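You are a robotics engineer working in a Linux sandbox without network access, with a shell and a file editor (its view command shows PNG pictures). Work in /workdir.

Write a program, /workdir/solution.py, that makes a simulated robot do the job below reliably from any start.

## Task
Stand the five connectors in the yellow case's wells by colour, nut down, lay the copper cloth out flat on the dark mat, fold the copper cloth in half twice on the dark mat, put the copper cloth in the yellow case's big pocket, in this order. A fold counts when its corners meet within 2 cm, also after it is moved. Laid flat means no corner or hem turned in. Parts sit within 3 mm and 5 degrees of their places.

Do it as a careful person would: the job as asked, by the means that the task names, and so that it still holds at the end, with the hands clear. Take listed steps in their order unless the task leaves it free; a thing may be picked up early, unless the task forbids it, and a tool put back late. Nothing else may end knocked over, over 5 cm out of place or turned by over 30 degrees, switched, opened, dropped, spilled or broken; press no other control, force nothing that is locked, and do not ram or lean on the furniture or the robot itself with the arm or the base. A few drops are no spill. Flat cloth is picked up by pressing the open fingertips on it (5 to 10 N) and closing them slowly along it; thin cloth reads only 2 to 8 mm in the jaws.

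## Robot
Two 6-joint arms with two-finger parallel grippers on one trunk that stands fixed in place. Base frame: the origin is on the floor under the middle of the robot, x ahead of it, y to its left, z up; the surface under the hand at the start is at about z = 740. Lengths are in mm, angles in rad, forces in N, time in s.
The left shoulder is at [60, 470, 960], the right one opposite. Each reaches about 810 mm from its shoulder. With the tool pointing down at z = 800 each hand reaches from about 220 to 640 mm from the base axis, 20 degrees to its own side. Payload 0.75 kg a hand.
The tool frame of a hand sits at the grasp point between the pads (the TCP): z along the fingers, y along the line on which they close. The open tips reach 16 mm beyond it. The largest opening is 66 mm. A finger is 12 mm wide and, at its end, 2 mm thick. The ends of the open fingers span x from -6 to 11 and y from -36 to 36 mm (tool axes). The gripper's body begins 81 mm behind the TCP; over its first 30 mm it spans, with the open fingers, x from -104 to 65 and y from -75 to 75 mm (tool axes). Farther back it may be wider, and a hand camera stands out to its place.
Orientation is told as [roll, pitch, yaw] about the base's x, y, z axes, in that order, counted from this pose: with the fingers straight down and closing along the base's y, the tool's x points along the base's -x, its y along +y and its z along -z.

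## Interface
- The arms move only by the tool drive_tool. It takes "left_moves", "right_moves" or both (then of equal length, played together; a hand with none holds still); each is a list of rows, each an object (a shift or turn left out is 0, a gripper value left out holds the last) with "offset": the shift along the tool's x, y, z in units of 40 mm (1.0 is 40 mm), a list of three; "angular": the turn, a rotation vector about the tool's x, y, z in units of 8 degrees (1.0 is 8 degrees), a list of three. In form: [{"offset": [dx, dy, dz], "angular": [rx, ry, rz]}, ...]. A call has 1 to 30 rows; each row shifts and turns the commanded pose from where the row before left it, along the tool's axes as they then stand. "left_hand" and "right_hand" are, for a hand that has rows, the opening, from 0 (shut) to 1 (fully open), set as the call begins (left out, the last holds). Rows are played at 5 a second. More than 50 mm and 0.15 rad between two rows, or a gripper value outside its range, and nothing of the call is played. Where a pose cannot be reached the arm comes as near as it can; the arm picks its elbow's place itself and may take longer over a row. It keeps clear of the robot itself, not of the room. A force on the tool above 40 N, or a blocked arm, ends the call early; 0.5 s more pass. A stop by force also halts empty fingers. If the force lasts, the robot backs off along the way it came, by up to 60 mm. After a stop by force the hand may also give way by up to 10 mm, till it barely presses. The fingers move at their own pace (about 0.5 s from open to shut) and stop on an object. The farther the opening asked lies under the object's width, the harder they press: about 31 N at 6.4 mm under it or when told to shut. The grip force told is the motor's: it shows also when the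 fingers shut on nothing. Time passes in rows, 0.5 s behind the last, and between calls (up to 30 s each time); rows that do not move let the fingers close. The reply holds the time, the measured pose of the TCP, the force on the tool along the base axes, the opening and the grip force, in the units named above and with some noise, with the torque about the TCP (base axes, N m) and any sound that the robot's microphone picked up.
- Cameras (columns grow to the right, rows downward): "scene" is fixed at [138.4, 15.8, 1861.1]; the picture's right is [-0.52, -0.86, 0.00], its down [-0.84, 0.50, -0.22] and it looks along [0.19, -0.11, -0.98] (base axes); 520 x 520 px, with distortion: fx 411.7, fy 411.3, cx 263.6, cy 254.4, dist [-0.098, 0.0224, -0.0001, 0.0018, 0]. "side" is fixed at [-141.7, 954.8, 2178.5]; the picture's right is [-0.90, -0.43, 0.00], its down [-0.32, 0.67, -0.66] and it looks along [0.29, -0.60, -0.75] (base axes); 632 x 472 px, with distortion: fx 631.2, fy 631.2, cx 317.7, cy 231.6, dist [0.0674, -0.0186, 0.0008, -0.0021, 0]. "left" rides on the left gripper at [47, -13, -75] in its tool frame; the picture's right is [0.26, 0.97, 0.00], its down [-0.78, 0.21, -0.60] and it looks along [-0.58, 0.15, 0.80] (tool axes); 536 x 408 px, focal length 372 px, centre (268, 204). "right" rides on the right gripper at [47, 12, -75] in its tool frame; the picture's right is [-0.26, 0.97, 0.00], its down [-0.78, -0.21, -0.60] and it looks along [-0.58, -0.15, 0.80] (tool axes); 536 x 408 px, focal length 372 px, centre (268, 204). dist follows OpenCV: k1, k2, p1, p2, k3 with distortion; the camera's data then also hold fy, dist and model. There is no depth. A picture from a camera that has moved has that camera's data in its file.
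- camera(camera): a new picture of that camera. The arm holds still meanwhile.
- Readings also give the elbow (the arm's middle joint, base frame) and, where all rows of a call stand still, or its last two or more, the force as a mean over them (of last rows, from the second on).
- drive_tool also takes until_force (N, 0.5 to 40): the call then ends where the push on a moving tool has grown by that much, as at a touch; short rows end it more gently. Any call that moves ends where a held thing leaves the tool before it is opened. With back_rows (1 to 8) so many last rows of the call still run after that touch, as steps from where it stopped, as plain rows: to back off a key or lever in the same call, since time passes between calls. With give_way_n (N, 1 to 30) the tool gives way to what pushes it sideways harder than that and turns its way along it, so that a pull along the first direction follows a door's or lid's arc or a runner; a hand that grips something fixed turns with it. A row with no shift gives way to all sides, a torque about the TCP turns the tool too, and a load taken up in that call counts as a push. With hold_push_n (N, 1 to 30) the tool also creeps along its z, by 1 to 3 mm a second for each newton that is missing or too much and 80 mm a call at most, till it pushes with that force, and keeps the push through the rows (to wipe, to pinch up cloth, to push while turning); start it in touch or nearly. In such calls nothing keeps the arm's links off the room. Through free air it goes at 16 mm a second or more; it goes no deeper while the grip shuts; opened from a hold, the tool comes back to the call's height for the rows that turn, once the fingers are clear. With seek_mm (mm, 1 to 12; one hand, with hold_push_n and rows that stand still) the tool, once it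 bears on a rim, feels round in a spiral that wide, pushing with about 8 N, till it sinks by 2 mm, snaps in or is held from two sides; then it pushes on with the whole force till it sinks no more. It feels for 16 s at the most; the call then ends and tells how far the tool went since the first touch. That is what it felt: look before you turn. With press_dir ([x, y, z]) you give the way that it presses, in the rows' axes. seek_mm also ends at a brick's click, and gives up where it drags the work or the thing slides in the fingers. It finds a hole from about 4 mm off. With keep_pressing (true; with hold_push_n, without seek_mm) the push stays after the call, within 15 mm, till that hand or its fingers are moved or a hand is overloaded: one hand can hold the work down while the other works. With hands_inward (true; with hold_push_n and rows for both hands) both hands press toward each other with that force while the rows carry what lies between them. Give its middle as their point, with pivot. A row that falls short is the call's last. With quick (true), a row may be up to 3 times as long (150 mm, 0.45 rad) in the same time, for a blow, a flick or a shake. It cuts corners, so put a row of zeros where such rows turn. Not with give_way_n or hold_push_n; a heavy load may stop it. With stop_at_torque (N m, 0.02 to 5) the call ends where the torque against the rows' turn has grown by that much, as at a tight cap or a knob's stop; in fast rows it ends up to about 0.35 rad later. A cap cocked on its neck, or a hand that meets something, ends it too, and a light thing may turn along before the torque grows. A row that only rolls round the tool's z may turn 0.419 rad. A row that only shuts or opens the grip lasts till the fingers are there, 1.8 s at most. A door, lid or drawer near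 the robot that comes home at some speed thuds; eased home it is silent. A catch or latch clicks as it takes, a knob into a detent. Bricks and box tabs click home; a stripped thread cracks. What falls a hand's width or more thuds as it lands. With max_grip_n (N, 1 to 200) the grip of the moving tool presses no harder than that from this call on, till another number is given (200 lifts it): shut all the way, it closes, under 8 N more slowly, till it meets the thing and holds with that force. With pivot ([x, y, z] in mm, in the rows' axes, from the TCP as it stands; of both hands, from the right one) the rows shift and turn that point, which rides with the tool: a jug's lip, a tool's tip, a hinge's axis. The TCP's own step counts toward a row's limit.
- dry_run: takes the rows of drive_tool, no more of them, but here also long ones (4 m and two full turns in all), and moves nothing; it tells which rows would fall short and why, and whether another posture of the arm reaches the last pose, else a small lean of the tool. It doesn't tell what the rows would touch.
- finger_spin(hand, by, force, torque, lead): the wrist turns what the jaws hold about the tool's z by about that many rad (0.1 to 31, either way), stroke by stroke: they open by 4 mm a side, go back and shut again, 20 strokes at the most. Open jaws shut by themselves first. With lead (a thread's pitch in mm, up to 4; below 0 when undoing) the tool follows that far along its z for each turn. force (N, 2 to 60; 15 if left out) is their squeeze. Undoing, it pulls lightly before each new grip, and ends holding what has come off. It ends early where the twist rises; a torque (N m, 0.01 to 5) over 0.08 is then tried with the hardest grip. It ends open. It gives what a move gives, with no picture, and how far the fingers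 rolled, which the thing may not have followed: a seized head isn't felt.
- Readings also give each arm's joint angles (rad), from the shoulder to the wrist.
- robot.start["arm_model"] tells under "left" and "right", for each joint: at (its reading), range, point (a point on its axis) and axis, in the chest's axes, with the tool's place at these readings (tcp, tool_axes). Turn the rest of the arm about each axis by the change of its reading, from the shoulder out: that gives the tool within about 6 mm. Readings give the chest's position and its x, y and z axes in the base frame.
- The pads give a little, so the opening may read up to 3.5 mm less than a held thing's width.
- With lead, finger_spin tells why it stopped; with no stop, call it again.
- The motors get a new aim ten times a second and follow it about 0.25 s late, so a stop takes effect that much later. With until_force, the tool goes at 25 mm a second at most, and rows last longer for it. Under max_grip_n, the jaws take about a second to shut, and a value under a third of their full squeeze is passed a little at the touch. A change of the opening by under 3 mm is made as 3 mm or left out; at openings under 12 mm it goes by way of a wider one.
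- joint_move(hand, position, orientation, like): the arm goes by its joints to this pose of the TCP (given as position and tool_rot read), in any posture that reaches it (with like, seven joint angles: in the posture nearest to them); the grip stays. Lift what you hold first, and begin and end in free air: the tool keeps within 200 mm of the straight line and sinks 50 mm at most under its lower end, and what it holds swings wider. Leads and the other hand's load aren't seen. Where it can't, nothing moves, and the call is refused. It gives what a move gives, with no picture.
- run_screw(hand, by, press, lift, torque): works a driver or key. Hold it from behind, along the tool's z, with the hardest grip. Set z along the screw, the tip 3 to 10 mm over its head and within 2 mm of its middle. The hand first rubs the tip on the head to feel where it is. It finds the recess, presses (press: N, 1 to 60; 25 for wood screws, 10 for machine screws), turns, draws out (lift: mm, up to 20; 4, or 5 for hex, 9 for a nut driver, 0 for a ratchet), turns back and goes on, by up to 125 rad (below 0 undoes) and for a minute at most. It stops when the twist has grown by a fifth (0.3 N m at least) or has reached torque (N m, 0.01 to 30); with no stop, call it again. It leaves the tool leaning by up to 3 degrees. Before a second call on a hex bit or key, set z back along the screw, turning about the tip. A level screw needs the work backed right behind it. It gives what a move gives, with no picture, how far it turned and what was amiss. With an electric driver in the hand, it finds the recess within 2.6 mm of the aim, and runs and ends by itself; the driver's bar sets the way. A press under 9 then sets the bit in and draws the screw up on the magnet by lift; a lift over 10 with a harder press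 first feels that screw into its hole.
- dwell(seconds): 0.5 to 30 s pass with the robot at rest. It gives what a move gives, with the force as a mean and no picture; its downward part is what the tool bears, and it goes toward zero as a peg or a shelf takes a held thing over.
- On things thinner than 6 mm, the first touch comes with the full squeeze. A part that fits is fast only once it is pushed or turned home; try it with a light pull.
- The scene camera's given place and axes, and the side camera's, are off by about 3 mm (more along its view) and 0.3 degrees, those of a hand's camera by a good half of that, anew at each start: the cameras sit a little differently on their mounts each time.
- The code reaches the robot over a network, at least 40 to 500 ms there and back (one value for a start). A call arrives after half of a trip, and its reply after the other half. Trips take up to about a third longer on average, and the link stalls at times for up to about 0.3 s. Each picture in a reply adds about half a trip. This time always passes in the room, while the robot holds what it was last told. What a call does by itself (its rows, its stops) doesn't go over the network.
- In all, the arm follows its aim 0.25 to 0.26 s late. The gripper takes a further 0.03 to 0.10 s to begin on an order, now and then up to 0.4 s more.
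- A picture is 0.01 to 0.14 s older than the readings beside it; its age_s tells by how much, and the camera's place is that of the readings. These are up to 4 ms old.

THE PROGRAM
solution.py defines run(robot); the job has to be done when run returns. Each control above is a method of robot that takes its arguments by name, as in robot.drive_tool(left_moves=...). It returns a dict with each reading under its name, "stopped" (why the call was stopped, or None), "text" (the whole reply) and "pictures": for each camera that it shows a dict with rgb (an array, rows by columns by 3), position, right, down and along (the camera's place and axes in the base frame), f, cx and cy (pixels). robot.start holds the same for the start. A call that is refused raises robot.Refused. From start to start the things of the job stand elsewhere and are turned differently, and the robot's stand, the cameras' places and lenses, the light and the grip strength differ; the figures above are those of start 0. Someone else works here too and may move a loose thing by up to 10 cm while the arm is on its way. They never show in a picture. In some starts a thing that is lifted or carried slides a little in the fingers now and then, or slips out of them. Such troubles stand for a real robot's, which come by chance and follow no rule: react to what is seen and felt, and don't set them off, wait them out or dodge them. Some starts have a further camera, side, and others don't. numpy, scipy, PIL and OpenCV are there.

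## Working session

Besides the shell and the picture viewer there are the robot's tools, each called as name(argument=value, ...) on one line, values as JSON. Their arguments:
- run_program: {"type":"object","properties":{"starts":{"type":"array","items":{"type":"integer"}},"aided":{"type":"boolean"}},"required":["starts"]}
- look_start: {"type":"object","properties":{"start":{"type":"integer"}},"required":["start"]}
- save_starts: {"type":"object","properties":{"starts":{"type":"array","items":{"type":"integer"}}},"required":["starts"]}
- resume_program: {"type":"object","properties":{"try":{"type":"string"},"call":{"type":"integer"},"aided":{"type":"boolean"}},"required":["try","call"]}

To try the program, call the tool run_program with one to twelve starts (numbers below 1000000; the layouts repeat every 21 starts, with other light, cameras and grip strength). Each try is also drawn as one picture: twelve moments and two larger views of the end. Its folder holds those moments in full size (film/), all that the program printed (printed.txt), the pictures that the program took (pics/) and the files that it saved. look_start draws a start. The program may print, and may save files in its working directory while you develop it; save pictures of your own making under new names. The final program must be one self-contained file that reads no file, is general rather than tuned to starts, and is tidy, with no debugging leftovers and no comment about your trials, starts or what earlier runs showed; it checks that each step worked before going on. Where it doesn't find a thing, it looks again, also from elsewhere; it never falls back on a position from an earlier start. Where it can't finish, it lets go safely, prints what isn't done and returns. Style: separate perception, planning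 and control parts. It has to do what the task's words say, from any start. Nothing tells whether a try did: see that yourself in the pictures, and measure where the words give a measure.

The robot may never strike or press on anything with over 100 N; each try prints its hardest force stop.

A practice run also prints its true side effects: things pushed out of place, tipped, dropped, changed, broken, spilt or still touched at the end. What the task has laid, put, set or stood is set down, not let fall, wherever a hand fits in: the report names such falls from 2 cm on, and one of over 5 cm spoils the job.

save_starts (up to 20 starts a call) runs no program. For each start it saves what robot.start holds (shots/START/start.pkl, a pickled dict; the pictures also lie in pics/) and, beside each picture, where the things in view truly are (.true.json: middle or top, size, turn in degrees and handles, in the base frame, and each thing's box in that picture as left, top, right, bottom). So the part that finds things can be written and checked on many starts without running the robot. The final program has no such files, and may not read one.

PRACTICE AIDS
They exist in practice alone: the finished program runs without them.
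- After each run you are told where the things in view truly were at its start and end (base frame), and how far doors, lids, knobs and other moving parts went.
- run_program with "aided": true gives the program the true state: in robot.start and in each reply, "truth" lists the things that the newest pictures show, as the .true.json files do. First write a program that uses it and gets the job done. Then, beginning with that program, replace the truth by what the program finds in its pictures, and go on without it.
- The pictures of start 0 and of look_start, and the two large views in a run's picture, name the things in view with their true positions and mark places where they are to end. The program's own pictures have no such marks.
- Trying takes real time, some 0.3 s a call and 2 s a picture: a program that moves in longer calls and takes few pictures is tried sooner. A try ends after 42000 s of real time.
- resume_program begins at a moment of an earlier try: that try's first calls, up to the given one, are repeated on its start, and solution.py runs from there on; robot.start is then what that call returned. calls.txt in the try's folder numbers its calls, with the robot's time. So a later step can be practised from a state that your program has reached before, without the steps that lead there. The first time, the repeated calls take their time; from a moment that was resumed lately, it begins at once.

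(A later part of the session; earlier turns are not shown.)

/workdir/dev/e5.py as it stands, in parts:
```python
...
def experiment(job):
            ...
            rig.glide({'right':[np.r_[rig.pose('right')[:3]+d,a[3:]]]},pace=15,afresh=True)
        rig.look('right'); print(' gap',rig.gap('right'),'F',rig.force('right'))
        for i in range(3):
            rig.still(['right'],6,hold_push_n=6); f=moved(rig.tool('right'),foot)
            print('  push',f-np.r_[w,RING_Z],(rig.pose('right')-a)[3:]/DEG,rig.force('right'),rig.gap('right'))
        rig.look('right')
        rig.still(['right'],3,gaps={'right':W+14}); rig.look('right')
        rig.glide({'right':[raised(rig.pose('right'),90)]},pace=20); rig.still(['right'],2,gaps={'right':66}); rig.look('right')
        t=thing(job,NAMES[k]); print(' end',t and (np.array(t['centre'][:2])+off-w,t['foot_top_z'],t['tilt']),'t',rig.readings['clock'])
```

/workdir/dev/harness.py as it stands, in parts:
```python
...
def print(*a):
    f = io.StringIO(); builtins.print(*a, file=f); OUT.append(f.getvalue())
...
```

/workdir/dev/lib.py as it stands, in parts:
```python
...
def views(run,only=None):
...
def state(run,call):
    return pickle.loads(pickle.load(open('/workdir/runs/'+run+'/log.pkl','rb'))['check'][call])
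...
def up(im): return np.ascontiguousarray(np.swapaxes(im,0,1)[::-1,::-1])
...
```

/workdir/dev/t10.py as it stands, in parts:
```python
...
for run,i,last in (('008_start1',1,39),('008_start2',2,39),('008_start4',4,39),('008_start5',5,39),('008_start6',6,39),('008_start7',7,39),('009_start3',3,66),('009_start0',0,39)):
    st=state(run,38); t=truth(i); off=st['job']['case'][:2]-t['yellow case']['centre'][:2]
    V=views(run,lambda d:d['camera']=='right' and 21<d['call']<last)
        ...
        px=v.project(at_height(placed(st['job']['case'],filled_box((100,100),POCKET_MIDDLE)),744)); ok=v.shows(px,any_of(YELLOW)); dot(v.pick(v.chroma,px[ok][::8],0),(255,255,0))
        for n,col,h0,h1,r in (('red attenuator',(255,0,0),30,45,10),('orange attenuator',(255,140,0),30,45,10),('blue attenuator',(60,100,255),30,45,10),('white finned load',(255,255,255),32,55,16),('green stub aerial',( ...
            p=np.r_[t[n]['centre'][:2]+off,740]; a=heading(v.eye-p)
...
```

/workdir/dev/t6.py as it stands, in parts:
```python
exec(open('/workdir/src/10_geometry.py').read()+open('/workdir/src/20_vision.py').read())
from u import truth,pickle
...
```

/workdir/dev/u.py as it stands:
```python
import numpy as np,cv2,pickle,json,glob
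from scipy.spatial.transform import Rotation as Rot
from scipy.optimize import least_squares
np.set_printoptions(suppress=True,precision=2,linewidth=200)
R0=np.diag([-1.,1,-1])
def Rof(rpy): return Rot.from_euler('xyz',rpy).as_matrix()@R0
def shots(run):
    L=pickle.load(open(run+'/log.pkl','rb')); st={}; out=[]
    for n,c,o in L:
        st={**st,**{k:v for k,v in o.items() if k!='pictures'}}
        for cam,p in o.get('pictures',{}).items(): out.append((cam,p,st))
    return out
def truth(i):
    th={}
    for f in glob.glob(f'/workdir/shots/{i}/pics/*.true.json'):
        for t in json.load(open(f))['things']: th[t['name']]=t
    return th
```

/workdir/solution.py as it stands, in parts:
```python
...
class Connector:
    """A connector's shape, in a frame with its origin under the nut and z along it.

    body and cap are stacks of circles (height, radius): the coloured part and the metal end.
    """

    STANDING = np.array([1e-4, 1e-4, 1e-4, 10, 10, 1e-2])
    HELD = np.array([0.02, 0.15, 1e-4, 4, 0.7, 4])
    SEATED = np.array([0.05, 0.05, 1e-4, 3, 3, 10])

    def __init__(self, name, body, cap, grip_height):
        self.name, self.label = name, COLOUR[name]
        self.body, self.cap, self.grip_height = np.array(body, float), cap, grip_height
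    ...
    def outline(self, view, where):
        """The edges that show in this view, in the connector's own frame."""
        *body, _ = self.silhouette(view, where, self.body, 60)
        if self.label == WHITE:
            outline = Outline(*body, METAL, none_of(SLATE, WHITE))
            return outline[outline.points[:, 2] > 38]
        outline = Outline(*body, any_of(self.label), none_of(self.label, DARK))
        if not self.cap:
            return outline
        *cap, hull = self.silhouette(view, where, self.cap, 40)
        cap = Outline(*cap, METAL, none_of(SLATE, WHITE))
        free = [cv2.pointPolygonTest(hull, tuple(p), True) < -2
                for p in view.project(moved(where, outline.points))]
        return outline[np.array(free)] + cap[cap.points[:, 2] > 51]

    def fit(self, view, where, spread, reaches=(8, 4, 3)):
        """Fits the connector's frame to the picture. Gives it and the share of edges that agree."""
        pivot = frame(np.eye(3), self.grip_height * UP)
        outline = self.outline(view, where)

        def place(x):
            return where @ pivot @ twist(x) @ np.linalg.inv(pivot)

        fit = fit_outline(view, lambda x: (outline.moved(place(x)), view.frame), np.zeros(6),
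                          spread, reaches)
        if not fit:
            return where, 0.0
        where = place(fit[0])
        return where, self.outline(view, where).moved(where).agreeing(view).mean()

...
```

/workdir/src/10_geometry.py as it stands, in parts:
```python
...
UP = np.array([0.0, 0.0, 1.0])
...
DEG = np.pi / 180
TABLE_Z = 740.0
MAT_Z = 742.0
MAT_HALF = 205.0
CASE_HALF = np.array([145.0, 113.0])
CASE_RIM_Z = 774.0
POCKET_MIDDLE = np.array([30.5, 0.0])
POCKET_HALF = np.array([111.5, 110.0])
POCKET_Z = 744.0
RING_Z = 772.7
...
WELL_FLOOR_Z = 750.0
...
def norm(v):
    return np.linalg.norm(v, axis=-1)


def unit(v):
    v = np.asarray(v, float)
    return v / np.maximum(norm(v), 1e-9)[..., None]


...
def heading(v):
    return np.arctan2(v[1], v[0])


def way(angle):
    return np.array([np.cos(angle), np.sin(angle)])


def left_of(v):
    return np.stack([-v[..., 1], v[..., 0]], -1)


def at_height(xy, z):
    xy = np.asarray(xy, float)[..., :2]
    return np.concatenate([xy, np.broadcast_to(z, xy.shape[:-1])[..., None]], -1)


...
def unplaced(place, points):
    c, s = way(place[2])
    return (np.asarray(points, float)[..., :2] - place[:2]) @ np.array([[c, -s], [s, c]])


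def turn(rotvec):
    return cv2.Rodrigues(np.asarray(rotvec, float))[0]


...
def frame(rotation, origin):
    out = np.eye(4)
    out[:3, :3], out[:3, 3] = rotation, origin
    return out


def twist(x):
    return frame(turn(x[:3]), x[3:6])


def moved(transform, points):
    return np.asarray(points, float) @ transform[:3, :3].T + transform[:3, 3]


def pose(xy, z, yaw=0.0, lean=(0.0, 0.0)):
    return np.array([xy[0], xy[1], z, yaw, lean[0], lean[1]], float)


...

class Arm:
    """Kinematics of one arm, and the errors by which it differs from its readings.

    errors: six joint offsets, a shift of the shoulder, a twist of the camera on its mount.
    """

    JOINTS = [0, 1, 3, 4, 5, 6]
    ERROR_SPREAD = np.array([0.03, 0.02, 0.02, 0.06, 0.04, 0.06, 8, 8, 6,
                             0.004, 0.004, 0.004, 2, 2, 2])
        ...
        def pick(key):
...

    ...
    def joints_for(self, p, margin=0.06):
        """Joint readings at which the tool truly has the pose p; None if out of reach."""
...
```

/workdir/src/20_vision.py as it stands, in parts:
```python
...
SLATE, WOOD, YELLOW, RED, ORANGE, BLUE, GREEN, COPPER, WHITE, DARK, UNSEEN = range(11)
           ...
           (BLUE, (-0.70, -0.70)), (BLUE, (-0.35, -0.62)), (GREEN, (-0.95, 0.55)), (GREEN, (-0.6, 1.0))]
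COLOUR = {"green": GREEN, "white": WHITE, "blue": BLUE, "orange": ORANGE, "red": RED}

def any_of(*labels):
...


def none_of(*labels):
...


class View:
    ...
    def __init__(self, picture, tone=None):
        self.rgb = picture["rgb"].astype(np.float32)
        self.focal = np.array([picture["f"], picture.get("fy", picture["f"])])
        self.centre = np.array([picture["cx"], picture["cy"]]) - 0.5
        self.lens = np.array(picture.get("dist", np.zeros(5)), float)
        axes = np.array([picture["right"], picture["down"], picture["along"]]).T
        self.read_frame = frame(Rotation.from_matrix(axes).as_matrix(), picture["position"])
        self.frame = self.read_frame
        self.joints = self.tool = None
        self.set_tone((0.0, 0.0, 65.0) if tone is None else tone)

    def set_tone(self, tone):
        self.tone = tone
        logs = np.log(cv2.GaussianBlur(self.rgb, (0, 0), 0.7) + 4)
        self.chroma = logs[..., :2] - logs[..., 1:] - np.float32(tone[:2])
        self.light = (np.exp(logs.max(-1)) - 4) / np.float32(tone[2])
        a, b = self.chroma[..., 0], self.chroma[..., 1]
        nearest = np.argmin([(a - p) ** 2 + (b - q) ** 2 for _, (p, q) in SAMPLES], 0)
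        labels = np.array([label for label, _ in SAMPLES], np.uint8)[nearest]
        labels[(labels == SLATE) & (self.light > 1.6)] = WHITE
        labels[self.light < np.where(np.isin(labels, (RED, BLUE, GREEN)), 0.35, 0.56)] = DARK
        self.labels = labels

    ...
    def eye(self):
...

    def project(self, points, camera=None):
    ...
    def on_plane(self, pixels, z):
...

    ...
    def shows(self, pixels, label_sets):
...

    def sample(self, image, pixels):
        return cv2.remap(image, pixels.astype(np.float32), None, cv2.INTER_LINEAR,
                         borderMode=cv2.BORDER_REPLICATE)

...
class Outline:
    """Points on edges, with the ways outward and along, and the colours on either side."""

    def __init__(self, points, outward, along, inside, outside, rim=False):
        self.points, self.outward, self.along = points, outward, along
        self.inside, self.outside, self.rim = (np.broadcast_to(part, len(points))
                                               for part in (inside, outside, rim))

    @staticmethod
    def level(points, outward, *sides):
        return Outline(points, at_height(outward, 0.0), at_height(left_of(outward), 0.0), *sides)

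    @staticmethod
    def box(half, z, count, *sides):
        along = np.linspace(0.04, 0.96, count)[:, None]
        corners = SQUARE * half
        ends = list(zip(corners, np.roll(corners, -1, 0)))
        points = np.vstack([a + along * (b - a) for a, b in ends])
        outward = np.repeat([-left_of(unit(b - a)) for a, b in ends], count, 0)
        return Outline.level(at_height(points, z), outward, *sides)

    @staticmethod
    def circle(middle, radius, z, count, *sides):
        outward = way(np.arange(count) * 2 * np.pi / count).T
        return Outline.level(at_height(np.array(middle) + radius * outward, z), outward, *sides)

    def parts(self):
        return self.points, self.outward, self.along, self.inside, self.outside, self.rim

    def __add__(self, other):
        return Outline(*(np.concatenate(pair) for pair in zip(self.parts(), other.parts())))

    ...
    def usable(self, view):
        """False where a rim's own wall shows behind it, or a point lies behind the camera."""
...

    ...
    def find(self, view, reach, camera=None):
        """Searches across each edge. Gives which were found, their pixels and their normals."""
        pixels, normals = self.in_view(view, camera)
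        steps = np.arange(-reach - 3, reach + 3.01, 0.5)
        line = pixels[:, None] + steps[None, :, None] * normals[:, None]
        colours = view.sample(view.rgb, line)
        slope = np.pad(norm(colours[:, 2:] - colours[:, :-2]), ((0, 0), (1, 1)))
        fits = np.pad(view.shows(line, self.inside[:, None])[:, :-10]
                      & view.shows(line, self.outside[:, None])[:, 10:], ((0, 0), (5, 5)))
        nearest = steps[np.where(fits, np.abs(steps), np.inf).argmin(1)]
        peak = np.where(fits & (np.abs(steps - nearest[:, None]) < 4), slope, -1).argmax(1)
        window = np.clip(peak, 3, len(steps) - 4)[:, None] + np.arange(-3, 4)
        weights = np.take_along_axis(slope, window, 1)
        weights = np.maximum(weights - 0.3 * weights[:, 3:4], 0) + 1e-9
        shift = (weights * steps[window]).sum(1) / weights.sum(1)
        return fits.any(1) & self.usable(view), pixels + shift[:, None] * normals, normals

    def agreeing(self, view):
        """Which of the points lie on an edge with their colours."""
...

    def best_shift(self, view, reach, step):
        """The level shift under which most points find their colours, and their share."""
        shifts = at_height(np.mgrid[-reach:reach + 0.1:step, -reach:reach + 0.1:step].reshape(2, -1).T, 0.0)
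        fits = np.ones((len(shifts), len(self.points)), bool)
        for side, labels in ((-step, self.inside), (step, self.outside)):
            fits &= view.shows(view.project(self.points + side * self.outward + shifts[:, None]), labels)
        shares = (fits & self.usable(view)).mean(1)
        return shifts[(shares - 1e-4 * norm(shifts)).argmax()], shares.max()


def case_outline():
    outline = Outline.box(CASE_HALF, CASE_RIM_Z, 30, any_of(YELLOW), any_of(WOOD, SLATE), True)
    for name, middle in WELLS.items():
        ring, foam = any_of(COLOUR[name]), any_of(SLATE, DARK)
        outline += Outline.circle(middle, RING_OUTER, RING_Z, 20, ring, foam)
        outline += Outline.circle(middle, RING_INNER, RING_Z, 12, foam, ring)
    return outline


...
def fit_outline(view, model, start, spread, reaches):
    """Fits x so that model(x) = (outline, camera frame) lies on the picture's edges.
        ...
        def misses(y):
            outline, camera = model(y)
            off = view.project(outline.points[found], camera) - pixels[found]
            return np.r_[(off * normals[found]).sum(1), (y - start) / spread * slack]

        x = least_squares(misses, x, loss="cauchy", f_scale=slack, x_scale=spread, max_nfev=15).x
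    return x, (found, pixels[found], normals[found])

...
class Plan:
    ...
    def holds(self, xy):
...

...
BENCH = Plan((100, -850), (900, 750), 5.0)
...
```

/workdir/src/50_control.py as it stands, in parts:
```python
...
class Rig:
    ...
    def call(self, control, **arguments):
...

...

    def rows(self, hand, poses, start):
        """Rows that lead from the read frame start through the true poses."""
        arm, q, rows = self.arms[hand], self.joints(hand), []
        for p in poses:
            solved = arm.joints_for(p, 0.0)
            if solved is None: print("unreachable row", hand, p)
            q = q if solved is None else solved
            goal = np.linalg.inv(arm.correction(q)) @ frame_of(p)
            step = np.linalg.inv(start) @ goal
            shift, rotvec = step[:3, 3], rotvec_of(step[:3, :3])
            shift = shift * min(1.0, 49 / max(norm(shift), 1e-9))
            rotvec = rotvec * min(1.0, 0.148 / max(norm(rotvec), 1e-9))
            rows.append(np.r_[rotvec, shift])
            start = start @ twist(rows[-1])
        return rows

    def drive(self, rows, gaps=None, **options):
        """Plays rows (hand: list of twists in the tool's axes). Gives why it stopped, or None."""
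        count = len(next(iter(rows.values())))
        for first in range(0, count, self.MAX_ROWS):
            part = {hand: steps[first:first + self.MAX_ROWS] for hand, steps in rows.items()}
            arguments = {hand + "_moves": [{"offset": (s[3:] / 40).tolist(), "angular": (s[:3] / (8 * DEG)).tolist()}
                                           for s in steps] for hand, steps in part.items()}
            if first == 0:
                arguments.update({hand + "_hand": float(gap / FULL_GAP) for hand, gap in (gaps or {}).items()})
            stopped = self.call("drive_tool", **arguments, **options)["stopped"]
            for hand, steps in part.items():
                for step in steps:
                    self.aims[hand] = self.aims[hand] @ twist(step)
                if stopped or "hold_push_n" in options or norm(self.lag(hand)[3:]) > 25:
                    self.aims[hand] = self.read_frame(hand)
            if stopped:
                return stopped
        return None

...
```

View /workdir/pics/a.png

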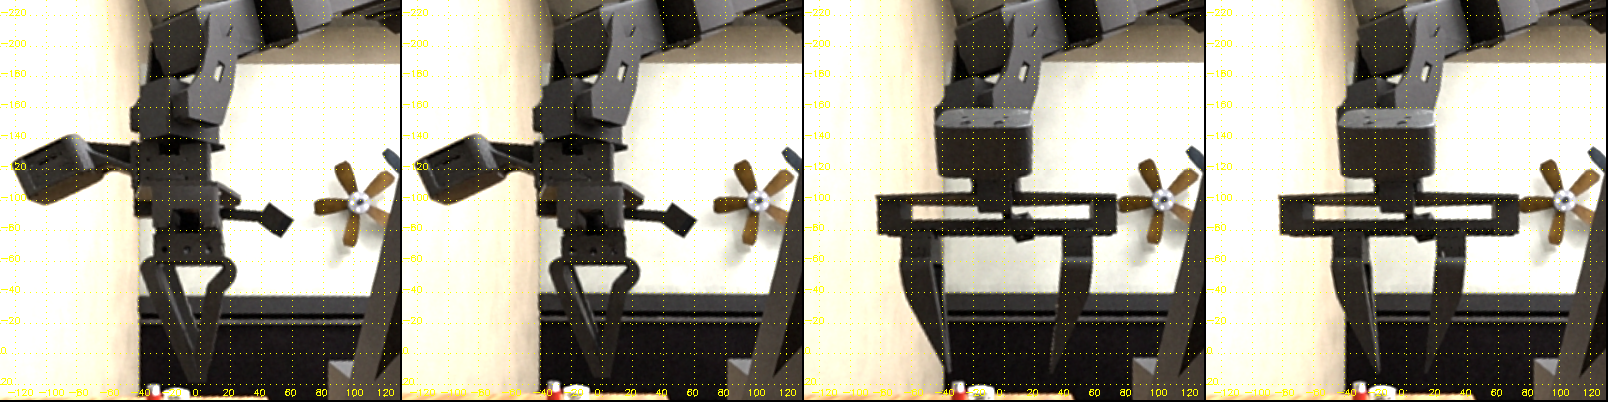

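```bash
cd /workdir/src; python3 - <<'E'
s=open('20_vision.py').read()
s=s.replace('''        logs = np.log(cv2.GaussianBlur(self.rgb, (0, 0), 0.7) + 4)
        self.chroma = logs''','''        logs = self.logs
        self.chroma = logs''')
s=s.replace('''        self.focal = np.array([picture["f"]''','''        self.logs = np.log(cv2.GaussianBlur(self.rgb, (0, 0), 0.7) + 4)
        self.focal = np.array([picture["f"]''')
s=s.replace('''        return fits.any(1) & self.usable(view), pixels + shift[:, None] * normals, normals
''','''        pixels = pixels + shift[:, None] * normals
        sharp = view.contrast(pixels - 2 * normals, pixels + 2 * normals) > LEAST_CONTRAST
        return fits.any(1) & sharp & self.usable(view), pixels, normals
''')
a=s.index("    def best_shift"); b=s.index("def case_outline")
s=s[:a]+'''    def shares(self, view, shifts, width):
        """For each shift, the share of points that then have their colours width mm to either side."""
        inner, outer = (view.project(self.points + side * self.outward + shifts[:, None])
                        for side in (-width, width))
        fits = view.shows(inner, self.inside) & view.shows(outer, self.outside)
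        return (fits & (view.contrast(inner, outer) > 1.5 * LEAST_CONTRAST) & self.usable(view)).mean(1)

    def best_shift(self, view, reach, step):
        """The level shift under which most points find their colours, and their share."""
        shifts = at_height(np.mgrid[-reach:reach + 0.1:step, -reach:reach + 0.1:step].reshape(2, -1).T, 0.0)
        shares = self.shares(view, shifts, step)
        return shifts[(shares - 1e-4 * norm(shifts)).argmax()], shares.max()


'''+s[b:]
s=s.replace('''    def sample(self, image, pixels):''','''    def contrast(self, pixels, others):
        return norm(self.pick(self.logs, pixels, 0) - self.pick(self.logs, others, 0))

    def sample(self, image, pixels):''')
s=s.replace('''COLOUR = {"green"''','''LEAST_CONTRAST = 0.15
COLOUR = {"green"''')
s=s.replace('''            return np.r_[(off * normals[found]).sum(1), (y - start) / spread * slack]

        x = least_squares(misses, x, loss="cauchy", f_scale=slack, x_scale=spread, max_nfev=15).x
''','''            off = (off * normals[found]).sum(1) / slack
            return np.r_[0.5 * np.sign(off) * np.sqrt(np.log1p(off ** 2)), (y - start) / spread]

        x = least_squares(misses, x, x_scale=spread, max_nfev=15).x
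''')
open('20_vision.py','w').write(s)

s=open('10_geometry.py').read()
s=s.replace('''class Arm:''','''def support_z(xy, mat, case):
    """The height of what a small thing would rest on there."""
    on_case = unplaced(case, xy)
    if (np.abs(on_case - POCKET_MIDDLE) < POCKET_HALF).all():
        return POCKET_Z
    if (np.abs(on_case) < CASE_HALF).all():
        return RING_Z
    return MAT_Z if (np.abs(unplaced(mat, xy)) < MAT_HALF).all() else TABLE_Z


class Arm:''')
open('10_geometry.py','w').write(s)

s=open('50_control.py').read()
s=s.replace('''            arguments = {hand + "_moves": [{"offset": (s[3:] / 40).tolist(), "angular": (s[:3] / (8 * DEG)).tolist()}
                                           for s in steps] for hand, steps in part.items()}
''','''            arguments = self.moves(part)
''')
s=s.replace('''            stopped = self.call("drive_tool", **arguments, **options)["stopped"]
''','''            reply = self.call("drive_tool", **arguments, **options)
            stopped = reply["stopped"] or ("out of reach" if "out of reach" in reply["text"] else None)
''')
s=s.replace('''    def drive(self, rows''','''    @staticmethod
    def moves(rows):
        return {hand + "_moves": [{"offset": (s[3:] / 40).tolist(), "angular": (s[:3] / (8 * DEG)).tolist()}
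                                  for s in steps] for hand, steps in rows.items()}

    def passable(self, hand, poses):
        """Whether the arm gets through these poses without meeting the robot or its limits."""
        if any(self.arms[hand].joints_for(p) is None for p in poses):
            return False
        path = [self.pose(hand), *poses]
        poses = [a + (b - a) * k / 3 for a, b in zip(path, path[1:]) for k in (1, 2, 3)]
        reply = self.robot.dry_run(**self.moves({hand: self.rows(hand, poses, self.aims[hand], np.inf)}))
        print("DRY", {k: v for k, v in reply.items() if k != "pictures"})
        return "short" not in reply["text"]

    def drive(self, rows''')
s=s.replace("def rows(self, hand, poses, start):","def rows(self, hand, poses, start, longest=1.0):").replace("min(1.0, 49 / max","min(1.0, longest * 49 / max").replace("min(1.0, 0.148 / max","min(1.0, longest * 0.148 / max")
open('50_control.py','w').write(s)
E
cat > 30_connectors.py <<'E'


# ======================================================================================
# Perception: the connectors
# ======================================================================================

ANY = none_of()
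NUT = [(0, 10), (18, 10)]


class Connector:
    """A connector's shape, in a frame with its origin under the nut and z along it.

    body and cap are stacks of circles (height, radius): the coloured part and the metal end.
    """

    # How far a fit may turn and shift it, in its own axes. Lying, its x points up.
    STANDING = np.array([1e-4, 1e-4, 1e-4, 10, 10, 1e-2])
    SEATED = np.array([0.01, 0.01, 1e-4, 0.7, 0.7, 10])
    HELD = np.array([0.008, 0.015, 1e-4, 1.0, 1.0, 3])
    LYING = np.array([0.3, 0.06, 1e-4, 1.0, 10, 10])

    def __init__(self, name, body, cap, grip_height, side_height):
        self.name, self.label = name, COLOUR[name]
        self.body, self.cap = np.array(body, float), cap
        self.grip_height, self.side_height = grip_height, side_height
        self.length = max(height for height, _ in body + cap)
        self.radius = self.body[:, 1].max()

    @staticmethod
    def upright(where):
        return where[2, 2] > 0.9

    def middle(self, where):
        return moved(where, self.side_height * UP)

    @staticmethod
    def silhouette(view, where, circles, count):
        """Points round a stack as the camera sees it, their ways outward and along, and its hull."""
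        ring = way(np.arange(40) * np.pi / 20).T
        points = np.vstack([at_height(ring * radius, height) for height, radius in circles])
        pixels = view.project(moved(where, points)).astype(np.float32)
        hull = cv2.convexHull(pixels, returnPoints=False)[:, 0]
        closed = np.r_[hull, hull[0]]
        steps = np.diff(pixels[closed], axis=0)
        run = np.r_[0, np.cumsum(norm(steps))]
        stations = (np.arange(count) + 0.5) / count * run[-1]
        rim = np.stack([np.interp(stations, run, points[closed, k]) for k in range(3)], 1)
        normals = -left_of(unit(steps[np.searchsorted(run, stations) - 1]))
        to_own = view.frame[:3, :2].T @ where[:3, :3]
        return rim, normals @ to_own, left_of(normals) @ to_own, pixels[hull]

    def outline(self, view, where):
        """The edges that show in this view, in the connector's own frame."""
        if self.label == WHITE:
            stacks = [(self.body, 60, any_of(WHITE, SLATE), ANY)]
        else:
            stacks = [(self.body, 60, any_of(self.label), none_of(self.label))]
        stacks += [(self.cap, 40, none_of(self.label), ANY)] if self.cap else []
        stacks += [] if self.upright(where) else [(NUT, 40, none_of(self.label), none_of(self.label))]
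        stacks.sort(key=lambda stack: norm(moved(where, np.mean(stack[0], 0)[0] * UP) - view.eye))
        parts, nearer = [], []
        for circles, count, inside, outside in stacks:
            *edges, hull = self.silhouette(view, where, circles, count)
            pixels = view.project(moved(where, edges[0]))
            free = [all(cv2.pointPolygonTest(other, tuple(p), True) < -2 for other in nearer) for p in pixels]
            parts.append(Outline(*edges, inside, outside)[np.array(free)])
            nearer.append(hull)
        return sum(parts[1:], parts[0])

    def fit(self, view, where, spread, reaches=(5, 3)):
        """Fits the connector's frame to the picture. Gives it and the share of edges that agree."""
        pivot = frame(np.eye(3), self.side_height * UP)
        outline = self.outline(view, where)

        def place(x):
            return where @ pivot @ twist(x) @ np.linalg.inv(pivot)

        fit = fit_outline(view, lambda x: (outline.moved(place(x)), view.frame), np.zeros(6),
                          spread, reaches)
        if not fit or not self.filled(view, place(fit[0])):
            return where, 0.0
        where = place(fit[0])
        return where, self.outline(view, where).moved(where).agreeing(view).mean()

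    def filled(self, view, where):
        """Whether the inside of its body's picture shows its colour."""
        rim = self.silhouette(view, where, self.body, 24)[0]
        inner = rim.mean(0) + np.linspace(0.2, 0.85, 5)[:, None, None] * (rim - rim.mean(0))
        pixels = view.project(moved(where, inner))
        own = view.shows(pixels, any_of(self.label)).mean()
        fitting = view.shows(pixels, any_of(self.label, WHITE, SLATE, DARK)).mean()
        return own > (0.15 if self.cap else 0.35) and fitting > 0.75

    def held(self, view, expected):
        """Its frame in the tool's, from the frame in which it was last seen there."""
        before = view.tool @ expected
        slides = np.arange(-12, 6.1, 0.5)[:, None] * UP
        best, best_share = before, 0.0
        for tilt in np.arange(-15, 16, 3) * DEG:
            pivot = frame(np.eye(3), (self.grip_height - 8) * UP)
            where = before @ pivot @ twist(np.r_[0, tilt, 0, 0, 0, 0]) @ np.linalg.inv(pivot)
            shares = self.outline(view, where).moved(where).shares(view, slides, 0.6)
            shares = shares - 0.004 * norm(slides) - 0.5 * abs(tilt)
            if shares.max() > best_share:
                best, best_share = frame(np.eye(3), slides[shares.argmax()]) @ where, shares.max()
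        where, share = self.fit(view, best, self.HELD)
        return np.linalg.inv(view.tool) @ where, share

    def patches(self, view):
        """Pixels in the middle of patches of this colour and about this width."""
        closing = np.ones((7, 7) if self.label == WHITE else (3, 3))
        mask = cv2.morphologyEx((view.labels == self.label).astype(np.uint8), cv2.MORPH_CLOSE, closing)
        depth = cv2.distanceTransform(np.pad(mask, 1), cv2.DIST_L2, 5)[1:-1, 1:-1]
        rows, columns = np.nonzero((depth == ndimage.maximum_filter(depth, 15)) & (depth > 1.3))
        pixels = np.c_[columns, rows]
        places = view.on_plane(pixels, CASE_RIM_Z)
        widths = depth[rows, columns] * ((places - view.eye) @ view.frame[:3, 2]) / view.focal[0]
        least = 0.55 if self.label == WHITE else 0.12
        fitting = (widths > least * self.radius) & (widths < 1.8 * self.radius) & BENCH.holds(places)
        kept = []
        for k in sorted(np.flatnonzero(fitting), key=lambda k: -widths[k]):
            if all(norm(places[k] - places[other]) > 15 for other in kept):
                kept.append(k)
        return pixels[kept[:6]]

    def guesses(self, view, pixel, mat, case):
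        """Frames in which it could stand or lie behind that pixel, each with its search's reach."""
        height = self.body[:, 0].mean() if self.label == GREEN else self.side_height
        for level in (TABLE_Z, RING_Z):
            for above in (height, self.radius):
                xy = view.on_plane(pixel, level + above)[:2]
                floor = support_z(xy, mat, case)
                if abs(floor - level) > 10 or norm(unplaced(case, xy) - (-110, 0)) > 420:
                    continue
                if above == height:
                    yield frame(np.eye(3), at_height(xy, floor)), 21
                    continue
                for angle in np.arange(0, 360, 12) * DEG:
                    axis = at_height(way(angle), 0.0)
                    axes = np.c_[UP, np.cross(axis, UP), axis]
                    yield frame(axes, at_height(xy, floor + above) - self.side_height * axis), 6 if self.cap else 12

    def find(self, view, mat, case):
        """Its frame, standing or lying about, and the share of its edges that show; or None."""
        found = []
        for pixel in self.patches(view):
            tried = {True: [], False: []}
            for where, reach in self.guesses(view, pixel, mat, case):
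                shift, share = self.outline(view, where).moved(where).best_shift(view, reach, 1.5)
                tried[self.upright(where)].append((share, frame(np.eye(3), shift) @ where))
            for upright, guesses in tried.items():
                for share, where in sorted(guesses, key=lambda guess: -guess[0])[:3]:
                    if share > 0.35:
                        found.append(self.fit(view, where, self.STANDING if upright else self.LYING))
        best = max(found, key=lambda fit: fit[1], default=(None, 0))
        return best if best[1] > 0.55 else None

    def in_well(self, view, well):
        """Its frame if it stands on the floor of the well at that place, else None."""
        where, share = self.fit(view, frame(np.eye(3), at_height(well, WELL_FLOOR_Z)), self.SEATED, (6, 4, 3))
        print("   well", self.name, where[:3, 3] - at_height(well, WELL_FLOOR_Z), "%.2f" % share)
        return where if share > 0.5 and abs(where[2, 3] - WELL_FLOOR_Z) < 4 else None


SLEEVE, PLUG_END = [(27.2, 10), (46, 10), (47, 9)], [(47, 8), (56.5, 8)]
CONNECTORS = {c.name: c for c in (
    Connector("white", [(30, 16), (56.6, 16)], [], 50, 44),
    Connector("blue", SLEEVE, PLUG_END, 48, 37),
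    Connector("orange", SLEEVE, PLUG_END, 48, 37),
    Connector("red", SLEEVE, PLUG_END, 48, 37),
    Connector("green", [(18.7, 8.5), (40, 8.4), (76, 6), (79, 5.2), (80, 4)], [], 48, 35))}
E
cd ../dev; cat > t11.py <<'E'
from lib import *
FULL={'white':'white finned load','blue':'blue attenuator','orange':'orange attenuator','red':'red attenuator','green':'green stub aerial'}
t0=time.time();n=0
for run,lo,hi in eval(sys.argv[1]):
    st=state(run,38); t=truth(int(run.split('start')[1])%21); case=st['job']['case']; mat=st['job']['mat']; off=case[:2]-t['yellow case']['centre'][:2]
    for v in views(run,lambda d:(d['camera']=='right' and lo<=d['call']<=hi and d['gap']>25)):
        o=[]; T={x['name']:x for x in v.info['truth']}
        for k,c in CONNECTORS.items():
            th=T.get(FULL[k]); r=c.find(v,mat,case); n+=1
            if th: p=np.r_[th['centre'][:2]+off,th['centre'][2]]
            if r: o.append('%s%s %s %.2f'%(k,'' if c.upright(r[0]) else '(L%d)'%(heading(r[0][:,2])/DEG),np.round(moved(r[0],c.length/2*UP)-p,0).astype(int) if th else 'GHOST',r[1]))
            elif th and not v.shows(v.project(p)[None],any_of(DARK,UNSEEN))[0] and abs(th['foot_top_z'][0]-750)>1: o.append('%s MISS'%k)
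        if o: print(run[4:],v.call,' | '.join(o))
print((time.time()-t0)/n)
E
python3 t11.py "(('011_start0',39,60),('011_start0',103,112),('011_start0',164,185),('011_start2',222,245),('011_start3',235,262))"; cat > t12.py <<'E'
from lib import *
import re
for run in sys.argv[1:]:
    V=views(run,lambda d:d['camera']=='right' and d['call']>39); held=None; out=[]
    for v in V:
        if v.gap>32 or v.gap<5: 
            if out: print(run[4:],k,' '.join(out)); out=[]
            held=None; prev=v; continue
        if held is None:
            st=state(run,v.call); k='white' if v.gap>25 else None
            px=v.project(moved(v.tool,np.array([[9,0,z] for z in (8,10,12,14.)]))); k=k or {RED:'red',ORANGE:'orange',BLUE:'blue',GREEN:'green'}.get(int(np.median(v.pick(v.labels,px,0))))
            if not k: continue
            C=CONNECTORS[k]; r=C.find(prev,st['job']['mat'],st['job']['case'])
            if not r: continue
            held=np.linalg.inv(v.tool)@frame(turn(v.info['poses']['right'][3]*UP),r[0][:3,3]); held[1,3]=0; out.append('%s>'%np.round(held[:3,3],1))
        held,s=C.held(v,held); out.append('(%.1f %.1f %.1f|%.0f %.0f|%.2f)'%(*held[:3,3],*held[:2,2]/DEG,s)); out=out[:6]
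E
python3 t12.py 011_start0 011_start2 011_start3 011_start5
```

```text
start0 39 white MISS | blue [ 0 -1  0] 0.69 | orange MISS | red MISS | green [ 0 -1  0] 0.92
start0 41 white MISS | red [ 1 -2  0] 0.89
start0 43 white MISS | red [ 2 -2  0] 0.93
start0 46 white MISS | red [ 2 -2  0] 0.89
start0 52 white MISS | red [ 2 -2  0] 0.69
start0 54 white MISS | red [ 2 -2  0] 0.95
start0 58 white MISS
start0 104 blue(L18) [-1 -1 -1] 0.70 | orange MISS | red MISS | green [ 0 -1  0] 0.93
start0 106 red [ 1 -2  0] 0.85
start0 108 red MISS
start0 110 red [ 1 -1  0] 0.88
start0 112 blue(L15) [ 0  0 -1] 0.73 | green [ 0 -1  0] 0.98
start0 165 blue(L18) [ 0 -1 -1] 0.70 | orange(L0) [ 219 -159  -28] 0.55 | red(L160) [ 1 -1  0] 0.88 | green [ 0 -1  0] 0.92
start0 167 red(L161) [ 1 -1 -1] 0.86
start0 171 red(L162) [ 2 -2  0] 0.72
start0 173 blue(L16) [-1  0 -1] 0.69 | green [ 0 -1  0] 1.00
start0 175 blue(L19) [-1 -1 -1] 0.71 | orange [-14   2  23] 0.57 | green [ 0 -1  0] 0.93
start0 177 red MISS
start0 185 blue(L-159) [15  5  0] 0.65 | green [ 0 -1  0] 0.97
start2 222 blue [-13   5  23] 0.58 | orange [-13   1  23] 0.63 | red MISS | green [-1  0  0] 1.00
start2 230 red MISS | green [-1 -1  0] 0.73
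start2 232 red(L19) [-1 -1  0] 0.71 | green [-1 -1  0] 1.00
start2 240 red(L20) [-1 -1 -1] 0.68
start2 242 red(L19) [-1 -1  0] 0.69 | green [-1 -1  0] 1.00
start2 245 red(L19) [-1 -1  0] 0.65 | green [-1 -1  0] 1.00
start3 238 blue [-13   4  23] 0.56 | orange [-12   1  23] 0.57 | red(L-57) [ 0 -1  0] 0.58 | green [0 0 0] 0.98
start3 246 orange [-8 -9 23] 0.61 | red MISS | green [ 0 -1  0] 0.75
start3 248 red MISS | green [0 0 0] 0.97
start3 256 orange [-8 10 23] 0.62 | red(L-55) [-1  1  0] 0.76
start3 258 red MISS | green [0 0 0] 1.00
start3 261 green [0 0 0] 0.98
0.47658146188614214
start0 blue [ 1.2  0.  56.7]> (0.9 0.4 57.4|-1 1|0.54)
start0 orange [-1.9  0.  63. ]> (-1.7 0.7 63.6|-1 1|0.68) (-1.6 0.6 64.2|-1 1|0.63) (-1.0 0.7 64.0|-1 0|0.59) (-0.9 0.8 64.3|-1 0|0.56)
start0 red [ 0.4  0.  47.1]> (0.9 0.5 47.2|-1 0|0.91)
start2 blue [ 0.3  0.  47.7]> (0.9 -0.6 48.5|-1 -0|0.81) (-0.8 -1.2 48.2|1 -0|0.56) (1.4 -1.1 48.7|-2 -0|0.67) (1.2 -0.9 49.4|-2 -0|0.72) (1.1 -0.9 46.9|-2 -0|0.00)
start2 orange [-0.2  0.  47.7]> (0.3 0.8 47.7|-1 0|0.84) (-0.6 -1.3 47.7|-1 0|0.73) (-0.2 -1.2 48.0|-1 0|0.71) (-0.1 -1.4 48.0|-1 1|0.74) (-0.1 -1.5 52.0|-1 1|0.00)
start2 red [ 0.5  0.  47.2]> (2.2 0.7 47.6|-3 -0|0.80) (-7.8 -0.9 45.9|9 0|0.49) (-0.2 -1.1 48.1|-1 0|0.66) (0.4 -1.4 48.5|-1 0|0.65) (0.3 -1.0 48.3|-1 0|0.68)
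start3 blue [ 0.8  0.  48.6]> (2.5 1.1 49.8|-2 -0|0.87) (3.0 0.8 44.4|-2 -0|0.28) (-2.6 0.1 42.7|6 0|0.34) (-2.0 -0.2 45.4|6 0|0.36) (-1.9 -0.3 51.4|6 0|0.00)
start3 orange [-0.4  0.  47.5]> (-0.1 1.0 48.1|-1 0|0.83) (1.9 0.6 49.0|-1 1|0.73) (1.2 0.7 47.9|0 1|0.63) (1.7 0.3 48.0|-1 1|0.70) (2.2 0.4 48.1|-1 1|0.73)
start3 red [ 0.6  0.  48.8]> (1.0 0.9 48.6|-1 0|0.84) (0.5 -1.3 48.4|-1 1|0.67) (-1.3 -1.4 48.4|1 1|0.59) (1.3 -1.5 48.8|-2 1|0.68) (0.0 -1.7 48.3|-0 1|0.66)
start5 blue [ 0.1  0.  47.3]> (1.4 0.8 48.6|-3 0|0.73) (0.8 0.7 49.0|-2 0|0.72) (0.8 0.7 48.8|-2 0|0.72) (0.7 1.0 48.3|-1 -0|0.78) (0.7 1.0 48.8|-1 -0|0.00)
start5 orange [ 0.8  0.  48.4]> (2.8 1.1 49.2|-3 0|0.81) (2.3 0.7 49.8|-5 0|0.65) (-0.5 0.6 49.3|-2 0|0.80) (-0.7 0.3 49.5|-1 1|0.79) (-0.4 0.4 48.8|-2 0|0.77)
start5 red [-1.   0.  47.4]> (-0.0 1.0 49.1|-2 -0|0.76) (-0.1 0.8 49.2|-2 -0|0.67) (-0.2 0.8 49.1|-2 -0|0.72) (-0.7 1.1 48.6|-1 -0|0.72) (-0.5 1.0 60.6|-1 -0|0.00)
```

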